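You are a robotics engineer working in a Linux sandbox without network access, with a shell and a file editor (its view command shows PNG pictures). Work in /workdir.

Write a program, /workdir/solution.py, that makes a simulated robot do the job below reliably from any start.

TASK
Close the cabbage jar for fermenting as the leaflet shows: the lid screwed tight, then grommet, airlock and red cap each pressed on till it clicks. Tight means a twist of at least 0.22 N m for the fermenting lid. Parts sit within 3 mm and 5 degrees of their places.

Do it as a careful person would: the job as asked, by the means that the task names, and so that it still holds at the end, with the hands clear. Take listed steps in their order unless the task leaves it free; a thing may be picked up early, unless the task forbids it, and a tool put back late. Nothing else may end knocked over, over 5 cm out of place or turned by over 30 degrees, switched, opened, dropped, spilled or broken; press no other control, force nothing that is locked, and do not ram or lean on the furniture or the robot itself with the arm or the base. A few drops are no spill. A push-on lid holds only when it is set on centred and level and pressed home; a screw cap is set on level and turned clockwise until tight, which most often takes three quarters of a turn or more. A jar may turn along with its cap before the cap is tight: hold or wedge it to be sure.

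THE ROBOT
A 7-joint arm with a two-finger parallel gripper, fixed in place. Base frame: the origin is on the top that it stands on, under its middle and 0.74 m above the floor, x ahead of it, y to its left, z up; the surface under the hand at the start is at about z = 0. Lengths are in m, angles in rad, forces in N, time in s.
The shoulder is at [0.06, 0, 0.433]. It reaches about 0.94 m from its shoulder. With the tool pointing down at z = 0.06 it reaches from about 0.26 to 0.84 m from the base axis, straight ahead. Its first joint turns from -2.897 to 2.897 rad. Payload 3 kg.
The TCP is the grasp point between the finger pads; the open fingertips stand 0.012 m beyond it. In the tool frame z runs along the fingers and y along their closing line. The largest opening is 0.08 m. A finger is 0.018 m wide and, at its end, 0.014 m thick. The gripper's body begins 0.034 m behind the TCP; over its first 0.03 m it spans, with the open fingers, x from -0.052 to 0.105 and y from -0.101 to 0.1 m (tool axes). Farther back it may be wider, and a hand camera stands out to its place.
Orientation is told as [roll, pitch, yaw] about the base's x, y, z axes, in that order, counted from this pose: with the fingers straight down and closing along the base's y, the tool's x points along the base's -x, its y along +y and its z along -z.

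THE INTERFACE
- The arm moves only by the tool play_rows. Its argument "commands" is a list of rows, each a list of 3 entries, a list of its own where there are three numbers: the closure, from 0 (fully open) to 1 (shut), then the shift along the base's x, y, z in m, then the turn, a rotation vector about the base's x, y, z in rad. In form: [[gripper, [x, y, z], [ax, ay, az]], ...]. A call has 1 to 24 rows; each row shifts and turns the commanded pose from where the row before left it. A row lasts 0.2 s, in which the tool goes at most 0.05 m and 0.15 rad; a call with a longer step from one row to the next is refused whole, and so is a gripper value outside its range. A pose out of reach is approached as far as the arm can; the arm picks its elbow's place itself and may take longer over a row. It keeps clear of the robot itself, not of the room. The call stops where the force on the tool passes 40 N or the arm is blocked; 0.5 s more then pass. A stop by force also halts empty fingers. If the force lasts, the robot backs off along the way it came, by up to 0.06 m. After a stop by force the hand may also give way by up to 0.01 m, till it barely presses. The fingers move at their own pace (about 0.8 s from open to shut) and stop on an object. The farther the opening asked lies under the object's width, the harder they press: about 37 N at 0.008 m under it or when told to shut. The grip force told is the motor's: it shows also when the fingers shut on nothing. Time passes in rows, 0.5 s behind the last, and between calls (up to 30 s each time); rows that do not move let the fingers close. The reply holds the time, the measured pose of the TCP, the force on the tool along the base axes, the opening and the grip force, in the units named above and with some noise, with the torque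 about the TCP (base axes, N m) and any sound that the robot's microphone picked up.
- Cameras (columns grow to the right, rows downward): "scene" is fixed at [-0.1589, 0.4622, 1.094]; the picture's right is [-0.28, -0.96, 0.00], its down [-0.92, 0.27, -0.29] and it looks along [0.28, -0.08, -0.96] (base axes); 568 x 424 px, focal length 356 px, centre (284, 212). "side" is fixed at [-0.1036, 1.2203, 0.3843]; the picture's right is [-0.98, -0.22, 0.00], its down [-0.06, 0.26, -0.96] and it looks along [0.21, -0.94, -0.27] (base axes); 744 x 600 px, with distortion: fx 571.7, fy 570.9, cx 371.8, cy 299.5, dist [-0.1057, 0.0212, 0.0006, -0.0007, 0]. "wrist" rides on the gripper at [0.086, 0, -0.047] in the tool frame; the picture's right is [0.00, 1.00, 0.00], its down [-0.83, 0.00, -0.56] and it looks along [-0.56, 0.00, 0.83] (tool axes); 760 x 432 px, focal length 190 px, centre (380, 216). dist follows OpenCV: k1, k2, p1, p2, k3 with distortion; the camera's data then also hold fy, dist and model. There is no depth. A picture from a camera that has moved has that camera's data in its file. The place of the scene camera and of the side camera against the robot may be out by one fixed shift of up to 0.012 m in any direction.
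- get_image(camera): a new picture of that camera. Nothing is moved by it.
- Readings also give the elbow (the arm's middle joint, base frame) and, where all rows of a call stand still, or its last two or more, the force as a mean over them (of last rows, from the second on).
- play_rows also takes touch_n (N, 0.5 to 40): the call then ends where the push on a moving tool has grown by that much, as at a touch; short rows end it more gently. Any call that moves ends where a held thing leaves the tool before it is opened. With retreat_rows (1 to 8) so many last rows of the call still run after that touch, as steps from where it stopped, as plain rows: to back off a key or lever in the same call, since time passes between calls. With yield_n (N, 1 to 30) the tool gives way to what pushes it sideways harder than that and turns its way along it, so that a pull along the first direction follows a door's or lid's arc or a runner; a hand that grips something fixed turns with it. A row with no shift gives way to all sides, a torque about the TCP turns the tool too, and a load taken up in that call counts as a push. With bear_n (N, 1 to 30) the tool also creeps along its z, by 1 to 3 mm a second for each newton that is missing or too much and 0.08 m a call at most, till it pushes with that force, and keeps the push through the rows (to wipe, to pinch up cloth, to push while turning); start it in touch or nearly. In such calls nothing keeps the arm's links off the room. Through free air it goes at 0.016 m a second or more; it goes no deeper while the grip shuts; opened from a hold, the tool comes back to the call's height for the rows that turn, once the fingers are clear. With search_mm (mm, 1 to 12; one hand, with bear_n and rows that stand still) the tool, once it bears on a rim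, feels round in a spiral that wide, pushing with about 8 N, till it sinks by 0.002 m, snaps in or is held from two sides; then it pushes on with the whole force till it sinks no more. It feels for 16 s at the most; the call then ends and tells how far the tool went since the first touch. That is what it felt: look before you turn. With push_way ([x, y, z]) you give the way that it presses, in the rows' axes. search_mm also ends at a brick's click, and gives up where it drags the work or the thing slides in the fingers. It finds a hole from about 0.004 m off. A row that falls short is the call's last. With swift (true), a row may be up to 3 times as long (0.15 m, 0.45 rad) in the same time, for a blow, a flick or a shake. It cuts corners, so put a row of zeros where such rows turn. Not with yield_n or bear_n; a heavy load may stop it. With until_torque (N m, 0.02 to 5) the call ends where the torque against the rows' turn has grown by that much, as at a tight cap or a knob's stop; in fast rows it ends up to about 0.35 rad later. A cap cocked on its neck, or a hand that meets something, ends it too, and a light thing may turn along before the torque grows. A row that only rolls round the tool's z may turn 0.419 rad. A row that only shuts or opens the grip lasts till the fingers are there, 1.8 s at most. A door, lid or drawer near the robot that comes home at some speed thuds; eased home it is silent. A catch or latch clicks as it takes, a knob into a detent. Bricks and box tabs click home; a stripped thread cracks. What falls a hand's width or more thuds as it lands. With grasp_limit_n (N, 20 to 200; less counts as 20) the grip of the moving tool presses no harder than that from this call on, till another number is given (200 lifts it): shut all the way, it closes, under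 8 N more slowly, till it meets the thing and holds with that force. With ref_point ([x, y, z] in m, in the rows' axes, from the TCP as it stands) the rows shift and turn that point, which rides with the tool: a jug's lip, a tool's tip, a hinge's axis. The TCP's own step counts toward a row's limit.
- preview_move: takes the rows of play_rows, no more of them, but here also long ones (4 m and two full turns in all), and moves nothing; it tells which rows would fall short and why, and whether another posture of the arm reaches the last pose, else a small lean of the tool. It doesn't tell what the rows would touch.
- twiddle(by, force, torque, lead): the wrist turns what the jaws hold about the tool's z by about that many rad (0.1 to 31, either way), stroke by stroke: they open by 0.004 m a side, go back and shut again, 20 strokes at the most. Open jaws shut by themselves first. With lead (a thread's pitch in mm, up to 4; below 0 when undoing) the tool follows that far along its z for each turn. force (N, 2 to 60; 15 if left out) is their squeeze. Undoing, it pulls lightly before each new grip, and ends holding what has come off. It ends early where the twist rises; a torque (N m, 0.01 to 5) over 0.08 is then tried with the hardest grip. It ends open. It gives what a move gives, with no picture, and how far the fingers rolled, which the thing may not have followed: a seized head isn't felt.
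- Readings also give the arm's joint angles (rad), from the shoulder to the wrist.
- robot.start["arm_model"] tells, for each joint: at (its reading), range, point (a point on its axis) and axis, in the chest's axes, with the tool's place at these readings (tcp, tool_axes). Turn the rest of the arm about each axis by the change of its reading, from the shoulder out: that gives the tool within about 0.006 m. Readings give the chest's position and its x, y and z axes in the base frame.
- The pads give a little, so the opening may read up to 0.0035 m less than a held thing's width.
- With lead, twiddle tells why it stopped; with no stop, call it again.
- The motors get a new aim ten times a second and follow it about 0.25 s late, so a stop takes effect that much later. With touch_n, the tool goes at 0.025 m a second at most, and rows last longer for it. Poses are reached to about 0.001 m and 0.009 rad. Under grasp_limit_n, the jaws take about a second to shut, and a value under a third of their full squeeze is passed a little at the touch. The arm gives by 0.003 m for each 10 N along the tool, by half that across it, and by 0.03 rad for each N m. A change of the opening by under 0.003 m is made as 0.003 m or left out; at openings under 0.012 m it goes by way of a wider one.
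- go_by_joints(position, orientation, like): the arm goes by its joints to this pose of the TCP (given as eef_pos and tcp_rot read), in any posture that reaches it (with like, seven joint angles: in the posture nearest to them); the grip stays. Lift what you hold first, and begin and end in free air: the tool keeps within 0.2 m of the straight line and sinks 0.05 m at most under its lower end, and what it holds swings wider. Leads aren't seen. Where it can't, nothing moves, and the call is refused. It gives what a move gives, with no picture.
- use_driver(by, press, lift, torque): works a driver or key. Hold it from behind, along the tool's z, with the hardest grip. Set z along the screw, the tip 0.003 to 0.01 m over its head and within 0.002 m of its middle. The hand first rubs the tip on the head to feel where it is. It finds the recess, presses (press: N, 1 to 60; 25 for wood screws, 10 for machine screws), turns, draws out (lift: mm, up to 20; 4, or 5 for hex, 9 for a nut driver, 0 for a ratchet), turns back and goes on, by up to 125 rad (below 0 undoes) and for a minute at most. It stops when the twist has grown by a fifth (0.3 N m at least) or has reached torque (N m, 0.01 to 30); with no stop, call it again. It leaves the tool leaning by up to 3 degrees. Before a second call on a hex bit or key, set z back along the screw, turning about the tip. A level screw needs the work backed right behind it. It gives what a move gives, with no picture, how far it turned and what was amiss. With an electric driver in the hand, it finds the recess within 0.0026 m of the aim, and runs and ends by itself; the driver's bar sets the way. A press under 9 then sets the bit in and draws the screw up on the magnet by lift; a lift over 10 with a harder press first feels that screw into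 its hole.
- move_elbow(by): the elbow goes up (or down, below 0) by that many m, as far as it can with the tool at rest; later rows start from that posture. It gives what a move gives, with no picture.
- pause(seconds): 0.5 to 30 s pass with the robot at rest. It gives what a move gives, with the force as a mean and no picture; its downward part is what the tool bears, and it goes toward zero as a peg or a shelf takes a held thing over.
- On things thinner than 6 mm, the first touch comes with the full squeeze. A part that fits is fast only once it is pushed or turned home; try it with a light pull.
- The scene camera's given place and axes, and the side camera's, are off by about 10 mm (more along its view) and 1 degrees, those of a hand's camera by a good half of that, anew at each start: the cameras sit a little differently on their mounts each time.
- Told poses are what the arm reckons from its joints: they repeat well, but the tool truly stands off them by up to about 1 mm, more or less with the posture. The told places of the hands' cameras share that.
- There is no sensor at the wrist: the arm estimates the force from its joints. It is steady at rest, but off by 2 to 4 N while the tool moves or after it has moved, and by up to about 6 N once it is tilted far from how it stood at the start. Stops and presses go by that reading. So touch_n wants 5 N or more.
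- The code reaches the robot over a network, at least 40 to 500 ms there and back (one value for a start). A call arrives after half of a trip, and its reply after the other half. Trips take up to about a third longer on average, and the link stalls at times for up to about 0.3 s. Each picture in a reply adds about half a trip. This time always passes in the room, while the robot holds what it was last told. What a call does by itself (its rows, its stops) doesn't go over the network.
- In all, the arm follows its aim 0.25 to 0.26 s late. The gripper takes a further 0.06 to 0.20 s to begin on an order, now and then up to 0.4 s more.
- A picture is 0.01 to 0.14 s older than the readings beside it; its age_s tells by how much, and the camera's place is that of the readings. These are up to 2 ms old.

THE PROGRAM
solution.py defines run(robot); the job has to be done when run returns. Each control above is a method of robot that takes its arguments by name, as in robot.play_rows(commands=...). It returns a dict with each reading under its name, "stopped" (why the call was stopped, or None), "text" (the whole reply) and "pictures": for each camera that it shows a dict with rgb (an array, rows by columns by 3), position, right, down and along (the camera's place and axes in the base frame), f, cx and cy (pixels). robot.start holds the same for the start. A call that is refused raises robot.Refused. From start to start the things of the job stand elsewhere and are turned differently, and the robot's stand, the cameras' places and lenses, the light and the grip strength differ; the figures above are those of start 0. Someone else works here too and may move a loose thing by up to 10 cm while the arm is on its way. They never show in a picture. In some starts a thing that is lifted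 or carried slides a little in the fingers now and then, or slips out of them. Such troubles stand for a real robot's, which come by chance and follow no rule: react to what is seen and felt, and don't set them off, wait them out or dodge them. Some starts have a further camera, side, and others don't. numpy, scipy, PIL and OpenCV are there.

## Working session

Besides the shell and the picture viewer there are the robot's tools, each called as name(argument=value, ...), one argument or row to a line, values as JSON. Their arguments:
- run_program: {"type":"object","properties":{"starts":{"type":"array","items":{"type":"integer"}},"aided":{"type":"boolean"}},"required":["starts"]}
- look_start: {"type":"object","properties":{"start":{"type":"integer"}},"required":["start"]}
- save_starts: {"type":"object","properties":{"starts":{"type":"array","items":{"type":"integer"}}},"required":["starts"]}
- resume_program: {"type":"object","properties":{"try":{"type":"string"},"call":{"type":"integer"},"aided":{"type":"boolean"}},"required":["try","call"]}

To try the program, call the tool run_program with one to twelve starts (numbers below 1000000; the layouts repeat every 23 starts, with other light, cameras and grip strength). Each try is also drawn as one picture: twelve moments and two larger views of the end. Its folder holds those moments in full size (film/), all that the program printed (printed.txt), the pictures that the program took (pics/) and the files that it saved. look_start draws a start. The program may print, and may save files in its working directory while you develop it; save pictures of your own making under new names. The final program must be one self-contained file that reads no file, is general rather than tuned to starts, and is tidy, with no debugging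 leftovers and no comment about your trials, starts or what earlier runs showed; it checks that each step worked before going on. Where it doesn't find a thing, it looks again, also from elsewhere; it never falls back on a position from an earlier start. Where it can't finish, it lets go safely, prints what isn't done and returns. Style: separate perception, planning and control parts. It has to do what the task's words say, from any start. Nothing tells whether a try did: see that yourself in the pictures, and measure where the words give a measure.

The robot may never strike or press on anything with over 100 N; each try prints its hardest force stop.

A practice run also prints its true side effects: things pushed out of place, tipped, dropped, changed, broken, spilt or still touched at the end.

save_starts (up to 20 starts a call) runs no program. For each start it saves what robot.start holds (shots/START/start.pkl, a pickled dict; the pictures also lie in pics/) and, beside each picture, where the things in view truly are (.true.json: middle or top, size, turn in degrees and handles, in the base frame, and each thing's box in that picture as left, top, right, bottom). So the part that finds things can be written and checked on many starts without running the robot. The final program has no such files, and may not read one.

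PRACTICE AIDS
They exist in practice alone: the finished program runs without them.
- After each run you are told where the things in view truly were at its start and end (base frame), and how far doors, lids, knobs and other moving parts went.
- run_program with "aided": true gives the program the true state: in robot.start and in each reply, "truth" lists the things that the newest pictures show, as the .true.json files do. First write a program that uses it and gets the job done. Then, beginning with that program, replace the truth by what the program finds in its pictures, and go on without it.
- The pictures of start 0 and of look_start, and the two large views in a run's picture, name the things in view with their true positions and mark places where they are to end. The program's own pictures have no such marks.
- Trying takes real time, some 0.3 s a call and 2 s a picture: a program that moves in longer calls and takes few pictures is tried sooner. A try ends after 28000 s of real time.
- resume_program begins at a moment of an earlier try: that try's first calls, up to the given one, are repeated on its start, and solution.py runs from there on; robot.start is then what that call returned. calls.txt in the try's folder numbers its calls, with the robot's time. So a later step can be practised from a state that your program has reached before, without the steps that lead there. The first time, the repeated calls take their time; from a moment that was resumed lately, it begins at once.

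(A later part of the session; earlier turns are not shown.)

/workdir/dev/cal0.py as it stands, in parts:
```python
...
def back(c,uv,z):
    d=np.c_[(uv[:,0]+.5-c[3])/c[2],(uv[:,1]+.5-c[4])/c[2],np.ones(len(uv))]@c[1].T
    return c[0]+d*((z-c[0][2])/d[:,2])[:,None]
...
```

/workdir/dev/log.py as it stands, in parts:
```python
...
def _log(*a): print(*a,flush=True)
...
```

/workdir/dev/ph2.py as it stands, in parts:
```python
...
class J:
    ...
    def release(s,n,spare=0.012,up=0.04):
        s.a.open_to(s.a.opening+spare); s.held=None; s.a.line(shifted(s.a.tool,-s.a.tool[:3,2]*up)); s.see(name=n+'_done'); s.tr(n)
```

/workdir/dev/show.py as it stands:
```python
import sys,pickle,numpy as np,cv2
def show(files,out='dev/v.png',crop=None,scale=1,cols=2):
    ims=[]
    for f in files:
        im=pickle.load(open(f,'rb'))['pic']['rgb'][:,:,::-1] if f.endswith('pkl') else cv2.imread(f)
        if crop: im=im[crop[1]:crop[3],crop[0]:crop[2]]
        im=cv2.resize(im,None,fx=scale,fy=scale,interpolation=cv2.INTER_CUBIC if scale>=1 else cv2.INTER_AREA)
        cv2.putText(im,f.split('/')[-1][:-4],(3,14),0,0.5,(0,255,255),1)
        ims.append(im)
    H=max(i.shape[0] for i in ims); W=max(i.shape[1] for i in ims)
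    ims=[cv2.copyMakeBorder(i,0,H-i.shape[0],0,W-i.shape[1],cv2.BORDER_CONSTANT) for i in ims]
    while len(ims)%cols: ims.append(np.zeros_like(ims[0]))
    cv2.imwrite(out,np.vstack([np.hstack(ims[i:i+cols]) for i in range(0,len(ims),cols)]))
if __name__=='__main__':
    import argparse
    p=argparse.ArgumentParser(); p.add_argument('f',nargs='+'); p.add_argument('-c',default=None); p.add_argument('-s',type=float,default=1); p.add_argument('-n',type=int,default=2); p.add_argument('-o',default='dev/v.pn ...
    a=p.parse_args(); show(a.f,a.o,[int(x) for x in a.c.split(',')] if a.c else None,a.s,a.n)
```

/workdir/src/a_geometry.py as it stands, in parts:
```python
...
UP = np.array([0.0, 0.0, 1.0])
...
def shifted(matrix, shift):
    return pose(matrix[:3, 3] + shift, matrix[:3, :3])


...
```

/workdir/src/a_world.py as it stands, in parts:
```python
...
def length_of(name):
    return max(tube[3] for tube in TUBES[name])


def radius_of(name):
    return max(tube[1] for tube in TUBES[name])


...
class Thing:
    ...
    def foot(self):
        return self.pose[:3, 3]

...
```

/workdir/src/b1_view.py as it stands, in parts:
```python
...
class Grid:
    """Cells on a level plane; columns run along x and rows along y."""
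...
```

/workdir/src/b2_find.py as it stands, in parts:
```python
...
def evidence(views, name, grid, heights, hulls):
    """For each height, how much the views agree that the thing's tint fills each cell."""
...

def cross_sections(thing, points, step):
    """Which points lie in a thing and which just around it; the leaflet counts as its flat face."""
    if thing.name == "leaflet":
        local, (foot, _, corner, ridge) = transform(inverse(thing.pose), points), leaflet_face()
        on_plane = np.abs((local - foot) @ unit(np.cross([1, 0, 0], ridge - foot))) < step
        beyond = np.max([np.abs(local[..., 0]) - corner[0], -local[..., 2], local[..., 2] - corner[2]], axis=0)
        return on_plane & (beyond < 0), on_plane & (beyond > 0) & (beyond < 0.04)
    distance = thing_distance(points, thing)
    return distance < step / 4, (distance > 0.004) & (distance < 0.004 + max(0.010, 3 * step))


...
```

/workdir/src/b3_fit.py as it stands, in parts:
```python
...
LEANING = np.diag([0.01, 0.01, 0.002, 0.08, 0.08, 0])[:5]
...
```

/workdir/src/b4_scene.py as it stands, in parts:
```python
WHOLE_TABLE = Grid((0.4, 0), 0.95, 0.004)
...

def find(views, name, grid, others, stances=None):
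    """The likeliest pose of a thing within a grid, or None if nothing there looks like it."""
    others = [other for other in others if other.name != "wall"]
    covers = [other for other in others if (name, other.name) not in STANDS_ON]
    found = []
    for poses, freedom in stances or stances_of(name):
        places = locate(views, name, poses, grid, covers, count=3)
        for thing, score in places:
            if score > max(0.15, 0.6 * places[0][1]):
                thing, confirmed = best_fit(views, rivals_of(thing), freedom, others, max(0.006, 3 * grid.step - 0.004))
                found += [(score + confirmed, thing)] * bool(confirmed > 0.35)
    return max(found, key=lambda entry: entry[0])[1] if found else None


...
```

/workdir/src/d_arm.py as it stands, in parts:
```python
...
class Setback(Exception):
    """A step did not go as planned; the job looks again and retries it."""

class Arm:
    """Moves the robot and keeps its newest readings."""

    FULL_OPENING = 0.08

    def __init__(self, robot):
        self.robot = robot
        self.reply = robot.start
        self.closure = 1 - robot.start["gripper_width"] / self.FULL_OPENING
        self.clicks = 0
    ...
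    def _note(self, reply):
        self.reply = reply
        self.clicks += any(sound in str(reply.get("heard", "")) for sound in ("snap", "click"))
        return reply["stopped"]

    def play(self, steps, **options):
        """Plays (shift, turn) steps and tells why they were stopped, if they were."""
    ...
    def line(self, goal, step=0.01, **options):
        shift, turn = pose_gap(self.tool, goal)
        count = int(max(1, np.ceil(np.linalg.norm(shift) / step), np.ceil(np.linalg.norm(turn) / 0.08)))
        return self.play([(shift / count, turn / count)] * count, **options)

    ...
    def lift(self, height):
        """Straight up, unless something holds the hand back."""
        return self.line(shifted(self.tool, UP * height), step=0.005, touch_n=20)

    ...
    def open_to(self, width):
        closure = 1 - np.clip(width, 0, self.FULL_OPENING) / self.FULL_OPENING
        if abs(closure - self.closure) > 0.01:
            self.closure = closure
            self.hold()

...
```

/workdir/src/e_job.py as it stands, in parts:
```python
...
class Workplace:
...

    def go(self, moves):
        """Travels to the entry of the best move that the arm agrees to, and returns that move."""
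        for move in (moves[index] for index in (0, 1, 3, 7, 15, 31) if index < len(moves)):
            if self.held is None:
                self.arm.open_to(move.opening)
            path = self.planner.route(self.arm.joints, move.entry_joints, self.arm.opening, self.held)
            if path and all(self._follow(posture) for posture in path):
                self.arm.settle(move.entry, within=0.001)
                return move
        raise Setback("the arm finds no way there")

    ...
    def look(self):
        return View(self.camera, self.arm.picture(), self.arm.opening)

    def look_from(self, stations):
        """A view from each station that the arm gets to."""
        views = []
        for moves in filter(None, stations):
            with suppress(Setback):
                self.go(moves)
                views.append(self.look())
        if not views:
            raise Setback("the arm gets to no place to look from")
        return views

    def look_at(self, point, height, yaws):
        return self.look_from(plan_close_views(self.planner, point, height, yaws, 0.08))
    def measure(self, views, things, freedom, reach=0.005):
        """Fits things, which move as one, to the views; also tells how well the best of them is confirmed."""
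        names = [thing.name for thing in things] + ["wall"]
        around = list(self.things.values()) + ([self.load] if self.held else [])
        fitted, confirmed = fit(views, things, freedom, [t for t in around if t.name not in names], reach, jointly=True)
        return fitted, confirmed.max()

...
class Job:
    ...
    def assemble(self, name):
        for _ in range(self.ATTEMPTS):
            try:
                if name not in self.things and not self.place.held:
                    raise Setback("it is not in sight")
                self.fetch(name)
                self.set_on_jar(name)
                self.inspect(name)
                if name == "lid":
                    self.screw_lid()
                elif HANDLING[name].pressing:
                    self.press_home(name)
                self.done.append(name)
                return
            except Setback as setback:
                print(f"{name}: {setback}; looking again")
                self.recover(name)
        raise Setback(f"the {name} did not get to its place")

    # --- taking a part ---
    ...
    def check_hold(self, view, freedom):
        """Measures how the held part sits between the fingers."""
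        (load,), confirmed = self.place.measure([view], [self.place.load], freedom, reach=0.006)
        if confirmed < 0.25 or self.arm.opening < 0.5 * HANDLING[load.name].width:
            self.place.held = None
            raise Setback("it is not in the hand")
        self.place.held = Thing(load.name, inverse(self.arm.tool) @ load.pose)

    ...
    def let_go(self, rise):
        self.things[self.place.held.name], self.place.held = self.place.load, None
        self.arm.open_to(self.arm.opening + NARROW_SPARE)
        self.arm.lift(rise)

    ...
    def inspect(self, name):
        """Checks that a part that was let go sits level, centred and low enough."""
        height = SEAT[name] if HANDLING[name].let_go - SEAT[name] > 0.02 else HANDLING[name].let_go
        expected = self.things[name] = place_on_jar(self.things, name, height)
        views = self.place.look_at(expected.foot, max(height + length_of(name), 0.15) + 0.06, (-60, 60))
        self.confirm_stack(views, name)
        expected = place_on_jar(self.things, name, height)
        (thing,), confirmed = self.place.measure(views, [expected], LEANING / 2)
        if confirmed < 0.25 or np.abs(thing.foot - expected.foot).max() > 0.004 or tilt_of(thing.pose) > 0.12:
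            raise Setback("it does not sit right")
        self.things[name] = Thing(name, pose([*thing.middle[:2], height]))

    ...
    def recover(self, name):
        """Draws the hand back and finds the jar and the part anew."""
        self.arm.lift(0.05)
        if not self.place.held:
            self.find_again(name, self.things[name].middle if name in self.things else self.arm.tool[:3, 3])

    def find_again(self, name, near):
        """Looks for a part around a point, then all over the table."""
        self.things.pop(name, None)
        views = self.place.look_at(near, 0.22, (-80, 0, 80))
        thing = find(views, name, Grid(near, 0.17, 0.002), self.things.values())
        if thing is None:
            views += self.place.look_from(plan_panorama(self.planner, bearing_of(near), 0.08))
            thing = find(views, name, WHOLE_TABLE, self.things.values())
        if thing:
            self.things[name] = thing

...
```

```bash
cd /workdir && cat src/c_tasks.py src/c_views.py; cat dev/log.py dev/mk.sh dev/pics.sh
```

```text
@dataclass(frozen=True)
class Handling:
    """How a part is handled."""
    width: float         # across the grip
    squeeze: float       # how far the jaws are asked to go under that; soft and thin parts are held gently
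    tips: float          # height of the fingertips over the part's lower end
    let_go: float        # height of that end over the table when it is let go on the jar
    pressing: float = 0  # opening with which the fingertips press it home


HANDLING = {
    "follower": Handling(0.0155, 0.02, 0.025, 0.092),
    "weight": Handling(0.040, 0.02, 0.017, 0.0975),
    "gasket": Handling(0.007, 0.02, -0.005, 0.156),
    "lid": Handling(0.038, 0.02, 0.025, 0.140),
    "grommet": Handling(0.025, 0.004, 0.009, 0.163, pressing=0.012),
    "airlock": Handling(0.036, 0.003, 0.056, 0.163, pressing=0.022),
    "bell": Handling(0.021, 0.003, 0.026, 0.215),
    "cap": Handling(0.042, 0.003, 0.003, 0.233, pressing=0.014),
}
GASKET_MIDLINE = 0.0685
FINGERTIP, HALF_FINGER = 0.012, 0.009
SPARE, NARROW_SPARE = 0.020, 0.012
PICK_RISE = 0.07
EASY_COST, DETOUR_COST = 2.0, 1.0


def leaning_tool(position, azimuth, lean=0.0):
    """The tool pointing down, its camera behind it when facing the azimuth; lean swings the fingers forward."""
    return pose(position, rotation(UP * azimuth) @ rotation([0, -lean, 0]) @ TOOL_DOWN)


@dataclass(eq=False)
class Hold:
    """A way to hold a part: the tool's pose in the part's axes and the width between the pads."""
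    tool: np.ndarray
    width: float


def holds_from_above(name, leans):
    """Holds on an upright part by its sides, or on the gasket by its wall."""
    holds = {}
    for lean in np.radians(leans):
        height = HANDLING[name].tips + 0.006 * np.cos(lean) + HALF_FINGER * abs(np.sin(lean))
        for side in (-GASKET_MIDLINE, GASKET_MIDLINE) if name == "gasket" else (0,):
            tool = leaning_tool([0, side, height], 0, lean) @ pose(UP * (0.006 - FINGERTIP))
            holds[Hold(tool, HANDLING[name].width)] = 2 * abs(lean)
    return holds


def holds_across(name, leans, shares, depth, skew=0.0):
    """Holds across a lying part, with the fingertips so deep beyond its axis."""
    width = HANDLING[name].width / np.cos(skew) + 2 * HALF_FINGER * abs(np.tan(skew))
    return {Hold(pose(UP * share * length_of(name), rotation([skew, 0, 0]))
                 @ leaning_tool((0, 0, 0), 0, side * lean) @ pose(UP * (depth - FINGERTIP)), width): 2 * abs(skew)
            for lean in np.radians(leans) for share in shares for side in (-1, 1)}


def holds_lengthwise():
    """Holds on the lying airlock by the two ends of its cup, above the stem."""
    _, _, bottom, top = TUBES["airlock"][1]
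    return {Hold(pose([-0.020, 0, (bottom + top) / 2], [[0, 0, 1], [side, 0, 0], [0, side, 0]]), top - bottom): 0.5
            for side in (-1, 1)}


def working_holds(thing):
    """Holds, each with a cost, that are exact enough to put a part on the jar."""
    if stands_upright(thing):
        return holds_from_above(thing.name, [0, -8, 8, -15, 15, -25, 25, -35, 35, -45, 45])
    depth = min(FINGERTIP, 0.6 * radius_of(thing.name))
    return holds_across(thing.name, [40, 50, 60, 70, 80, 90], [0.64, 0.74, 0.84], depth)


def fetching_holds(thing):
    """Holds, each with a cost, that only serve to fetch a part from an awkward place."""
    if stands_upright(thing):
        return holds_from_above(thing.name, range(-55, 56, 5))
    holds = holds_lengthwise() if thing.name == "airlock" else {}
    for skew in np.radians([0, -15, 15, -30, 30]):
        holds |= holds_across(thing.name, [45, 60, 75, 90, 105, 120, 135], [0.45, 0.64, 0.82], 0.005, skew)
    return holds


def moves_with(holds, place, rise, spare=SPARE):
    """Moves at which a held part has a given place, turned any way about its axis."""
    moves = []
    for angle in np.radians(np.arange(0, 360, 10)):
        turned = spun(place, angle)
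        for hold, cost in holds.items():
            tool = turned @ hold.tool
            if tool[2, 2] < 0.2 and abs(tool[2, 1]) < 0.4:
                moves.append(Move(tool, min(hold.width + spare, 0.08), rise, cost + 3 * abs(tool[2, 1]), hold))
    return moves


def stacked_before(name):
    return ["jar"] + ORDER[:ORDER.index(name)]


def place_on_jar(things, name, height):
    """A part upright at a height over the jar; the weight goes by the follower's post."""
    x, y, _ = things["follower" if name == "weight" else "jar"].foot
    return Thing(name, pose([x, y, height]))


def plan_settings(planner, name, holds):
    """Ranked moves that bring a held part to its place on the jar."""
    stack = stacked_before(name)
    placed = place_on_jar(planner.things, name, HANDLING[name].let_go)
    top = max(SEAT.get(below, 0) + length_of(below) for below in stack)
    moves = moves_with(holds, placed.pose, max(top + 0.022 - placed.foot[2], 0.025))
    return planner.supposing(placed).rank(moves, stack + [name])


def onward_costs(planner, thing):
    """What the setting on the jar costs with each working hold that allows one."""
    return {move.hold: move.cost for move in reversed(plan_settings(planner, thing.name, working_holds(thing)))}


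def plan_grips(planner, thing):
    """Ranked grips on a part, and whether they lead straight to the jar rather than to a free spot."""
    direct = planner.rank(moves_with(onward_costs(planner, thing), thing.pose, PICK_RISE), [thing.name])
    if direct and direct[0].cost < EASY_COST:
        return direct, True
    moves = moves_with(fetching_holds(thing), thing.pose, PICK_RISE, NARROW_SPARE)
    fetching = planner.rank(moves, [thing.name])
    if not fetching or fetching[0].cost > 2 * EASY_COST:
        fetching = planner.rank(moves, [thing.name], swing=True)
    if direct and (not fetching or direct[0].cost < fetching[0].cost + DETOUR_COST):
        return direct, True
    return fetching, False


def free_spots(planner, thing, known_table):
    """Roomy points in easy reach, between points that are known to be on the table."""
    outline = cv2.convexHull(np.array(known_table)[:, :2].astype(np.float32))
    points = Grid((0.3, 0), 0.6, 0.02).points(0).reshape(-1, 3)
    points = points[[cv2.pointPolygonTest(outline, (float(x), float(y)), False) > 0 for x, y, _ in points]]
    low = planner.distance(points + UP * 0.01) - np.hypot(*(hull_of(thing) - thing.middle)[:, :2].T).max()
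    reach = np.linalg.norm((points - planner.arm.shoulder)[:, :2], axis=1)
    high = planner.distance(points + UP * 0.1)
    worth = np.minimum(low, 0.04) + np.minimum(high, 0.14) - 0.25 * np.abs(reach - EASY_REACH)
    spots = []
    for index in np.argsort(-worth):
        if low[index] > 0.012 and all(np.linalg.norm(points[index] - spot) > 0.06 for spot in spots):
            spots.append(points[index])
    return spots[:8]


def plan_set_down(planner, thing, hold, known_table):
    """Ranked moves that set a fetched part down, just as it rested, where it is easily taken anew."""
    onward, found = onward_costs(planner, thing), []
    level = 0.0 if thing.name == "gasket" or stands_upright(thing) else thing.foot[2]
    centred = shifted(thing.pose, UP * level - thing.middle * (1, 1, 0) - UP * thing.foot[2])
    for spot in free_spots(planner, thing, known_table):
        places = [pose(spot, rotation(UP * angle)) @ centred for angle in np.radians(np.arange(0, 360, 20))]
        moves = [Move(place @ hold.tool, min(hold.width + NARROW_SPARE, 0.08), PICK_RISE) for place in places]
        for move in planner.rank(moves, [thing.name])[:3 if stands_upright(thing) else None]:
            there = Thing(thing.name, move.tool @ inverse(hold.tool))
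            regrips = planner.supposing(there).rank(moves_with(onward, there.pose, PICK_RISE), [thing.name])
            found += [replace(move, cost=move.cost + regrip.cost) for regrip in regrips[:1]]
        if found and min(move.cost for move in found) < EASY_COST / 2:
            break
    return sorted(found, key=lambda move: move.cost)


def bearing_of(point):
    return float(np.arctan2(point[1], point[0]))


def plan_view(planner, bearing, reach, height, yaw, lean, opening):
    """Ranked moves to look from about a given place; higher or nearer ones serve where that is not free."""
    places = [(heading(bearing) * (reach + pull * (EASY_REACH - reach)) + UP * (height + higher), 10 * higher + pull)
              for higher in (0, 0.04, 0.08, 0.14) for pull in (0, 0.5, 1)]
    return planner.rank([Move(leaning_tool(place, bearing + np.radians(yaw), np.radians(lean)), opening, cost=cost)
                         for place, cost in places])


def plan_panorama(planner, first_bearing, opening):
    """Views from high up all round the front of the robot, beginning on the side where the hand is."""
    bearings = np.radians([-80, -40, 0, 40, 80]) * (1 if first_bearing < 0 else -1)
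    return [plan_view(planner, bearing, 0.42, 0.42, 0, -22, opening) for bearing in bearings]


def plan_overview(planner, bearing, opening):
    """Views in many directions over the table, which show how the camera sits on the hand."""
    stations = [(0.5, -100, -20), (0.5, -50, 0), (0.55, 0, -30), (0.5, 50, 0), (0.5, 100, -20), (0.42, 0, 10)]
    return [plan_view(planner, bearing, reach, 0.34, yaw, lean, opening) for reach, yaw, lean in stations]


def plan_close_views(planner, point, height, yaws, opening):
    """Views down on a point from several sides."""
    reach = np.clip(np.hypot(*point[:2]), 0.36, 0.7)
    return [plan_view(planner, bearing_of(point), reach, height, yaw, -12, opening) for yaw in yaws]


def moves_over(thing, height, opening):
    """The upright tool on a thing's axis at a height over its lower end, facing every way."""
    return [Move(leaning_tool(thing.foot + thing.axis * height, azimuth), opening, 0.02)
            for azimuth in np.radians(np.arange(0, 360, 10))]


def plan_press(planner, thing):
    """Ranked moves that set both fingertips on top of a part."""
    moves = moves_over(thing, length_of(thing.name) + FINGERTIP, HANDLING[thing.name].pressing)
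    return planner.rank(moves, [thing.name])


def plan_stroke(planner, lid):
    """The move at which a clockwise stroke on the lid begins, and how far it has room to go."""
    handling, step = HANDLING["lid"], np.radians(10)
    moves = planner.rank(moves_over(lid, handling.tips + FINGERTIP, handling.width + NARROW_SPARE), ["lid"])
    moves = sorted((move for move in moves if move.cost < moves[0].cost + 1), key=lambda move: move.entry_joints[6])
    runs = [[move] for move in moves[:1]]
    for before, move in pairwise(moves):
        if np.abs(move.entry_joints - before.entry_joints).max() > 1.5 * step:
            runs.append([])
        runs[-1].append(move)
    longest = max(runs, key=len, default=[])
    steps = min((len(longest) - 1) // 3 * 3, 21)
    return (longest[(len(longest) - 1 - steps) // 2:][:1], steps * step) if steps > 0 else ([], 0.0)


# ---- development logging ----
import time as _time
_T={}; _n=[0,0]
def _log(*a): print(*a,flush=True)
_gp=Arm.picture
def _pic(self):
    self.hold(2); o=self.robot.get_image(camera='wrist'); _n[0]+=1; _T.clear()
    for t in o.get('truth',[]): _T[NAMES.get(t['name'])]=t
    if o.get('heard'): _log('   HEARD in picture',o['heard'])
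    return o['pictures']['wrist']
Arm.picture=_pic
_no=Arm._note
def _note(self,r):
    if r.get('heard'): _log('   HEARD',r['heard'],'t',r['clock'])
    if r['stopped']: _log('   stop t',r['clock'],r['eef_pos'],r['contact_force'],r['stopped'][:70])
    return _no(self,r)
Arm._note=_note
_sw=Arm.swing
def _swing(self,j,t):
    ok=_sw(self,j,t)
    if not ok: _log('   REFUSED',np.round(self.joints,2),np.round(j,2))
    elif np.abs(self.joints-j).max()>0.15: _log('   posture off',np.round(self.joints-j,2))
    return ok
Arm.swing=_swing
def _err(t):
    u=_T.get(t.name)
    return '' if not u else 'err %s tilt %.0f/%d'%(np.round((t.middle-u['centre'])*1000,1),np.degrees(tilt_of(t.pose)),u['tilt'])
_me=Workplace.measure
def _measure(self,views,things,freedom,reach=0.005):
    f,c=_me(self,views,things,freedom,reach)
    _log('  pic',_n[0],'fit','+'.join(t.name for t in things),'HELD' if self.held and self.held.name==things[0].name else '','conf %.2f'%c,'moved',np.round((f[0].middle-things[0].middle)*1000,1),_err(f[0]),'w %.4f ff %.1f'%(self.arm.opening,self.arm.reply['finger_force']))
    return f,c
Workplace.measure=_measure
def _trace(cls,name):
    g=getattr(cls,name)
    def w(self,*a):
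        _log(name,*[x for x in a if isinstance(x,str)],'t',self.arm.reply['clock'],np.round(self.arm.tool[:3,3],4))
        return g(self,*a)
    setattr(cls,name,w)
for _k in ('take','set_down','let_go','set_on_jar','inspect','screw_lid','press_home','find_again','withdraw'): _trace(Job,_k)
_su=Workplace.survey
def _survey(self):
    _su(self); _log('survey',_n[0],'pics',np.round(self.camera.correction[:3,3]*1000,1),np.round(np.degrees(rotation_vector(self.camera.correction[:3,:3])),2))
    import pickle; pickle.dump((self.camera.correction,{k:t.pose for k,t in self.things.items()}),open('state.pkl','wb'))
Workplace.survey=_survey
_fi=find
def find(views,name,*a,**k):
    t=_fi(views,name,*a,**k)
    if _n[0]>11 or t is None: _log('  find',name,t and (np.round(t.middle,3),_err(t)))
    return t
#!/bin/bash
# "mk.sh" builds the plain program, "mk.sh log" adds development logging
cd /workdir
if [ "$1" = log ]; then cat src/*.py dev/truth.py dev/log.py $2 > solution.py; else cat src/*.py > solution.py; fi
python3 -c "import ast;ast.parse(open('solution.py').read())"; wc -l solution.py
#!/bin/bash
# pics.sh RUN "n n n" [show options]: the n-th wrist pictures of a run
r=$1; F=($(ls /workdir/runs/$r/pics/*_wrist.png | sort -V)); L=""; for n in $2; do L="$L ${F[$n]}"; done; shift 2; echo $L | xargs -n1 basename | tr '\n' ' '; python3 /workdir/dev/show.py $L "$@"
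```

```bash
cd /workdir && python3 - <<'EOF'
import re
def sub(path, old, new, count=1):
    s=open(path).read()
    assert s.count(old)>=1, (path, old)
    open(path,'w').write(s.replace(old,new,count))
A='src/d_arm.py'; J='src/e_job.py'
sub(A,'''class Arm:
''','''class Slip(Setback):
    """The held part has left the fingers."""


class Arm:
''')
sub(A,'''        return reply["stopped"]

    def play''','''        if "left the tool" in (reply["stopped"] or ""):
            raise Slip("it has slipped out of the fingers")
        return reply["stopped"]

    def play''')
sub(A,'''        """Straight up, unless something holds the hand back."""
        return self.line(shifted(self.tool, UP * height), step=0.005, touch_n=20)''',
'''        return self.line(shifted(self.tool, UP * height), step=0.005)''')
sub(J,'''        for moves in filter(None, stations):
            with suppress(Setback):
                self.go(moves)
                views.append(self.look())
''','''        for moves in filter(None, stations):
            try:
                self.go(moves)
                views.append(self.look())
            except Slip:
                raise
            except Setback:
                continue
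''')
sub(J,'''    def go(self, moves):''','''    def release(self):
        """Books the held part as resting where it is now."""
        if self.held:
            self.things[self.held.name], self.held = self.load, None

    def go(self, moves):''')
sub(J,'''        self.things[self.place.held.name], self.place.held = self.place.load, None
        self.arm.open_to''','''        self.place.release()
        self.arm.open_to''')
sub(J,'''            self.place.held = None
            raise Setback("it is not in the hand")''','''            raise Slip("it is not in the hand")''')
sub(J,'''                print(f"{name}: {setback}; looking again")
''','''                print(f"{name}: {setback}; looking again")
                if isinstance(setback, Slip):
                    self.place.release()
''')
sub(J,'''        (thing,), confirmed = self.place.measure(views, [expected], LEANING / 2)
''','''        if name == "bell":
            thing, confirmed = expected, top_shown(views, expected)
        else:
            (thing,), confirmed = self.place.measure(views, [expected], LEANING / 2)
''')
sub(J,'''        self.arm.lift(0.05)
        if not self.place.held:
            self.find_again(''','''        self.arm.lift(0.05)
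        if not self.place.held:
            self.arm.open_to(0.08)
            self.find_again(''')
sub(J,'''            thing = find(views, name, WHOLE_TABLE, self.things.values())
''','''            thing = find(views, name, WHOLE_TABLE, self.things.values(), least=0.55)
''')
S='src/b4_scene.py'
sub(S,'def find(views, name, grid, others, stances=None):','def find(views, name, grid, others, stances=None, least=0.35):')
sub(S,'bool(confirmed > 0.35)','bool(confirmed > least)')
sub('src/b2_find.py','''def cross_sections(''','''def top_shown(views, thing):
    """How much the views agree that a thing's tint is where the middle of its top should be."""
    grid = Grid(thing.foot, radius_of(thing.name) / 2, 0.002)
    return float(evidence(views, thing.name, grid, [thing.foot[2] + length_of(thing.name)], []).mean())


def cross_sections(''')
L='dev/log.py'
sub(L,"elif np.abs(self.joints-j).max()>0.15:","elif np.abs(self.joints-j).max()>0.6:")
open(L,'a').write('''_ts=top_shown
def top_shown(v,t):
    c=_ts(v,t); _log('  pic',_n[0],'top_shown %.2f'%c); return c
''')
EOF
dev/mk.sh log
```

```text
1645 solution.py
```

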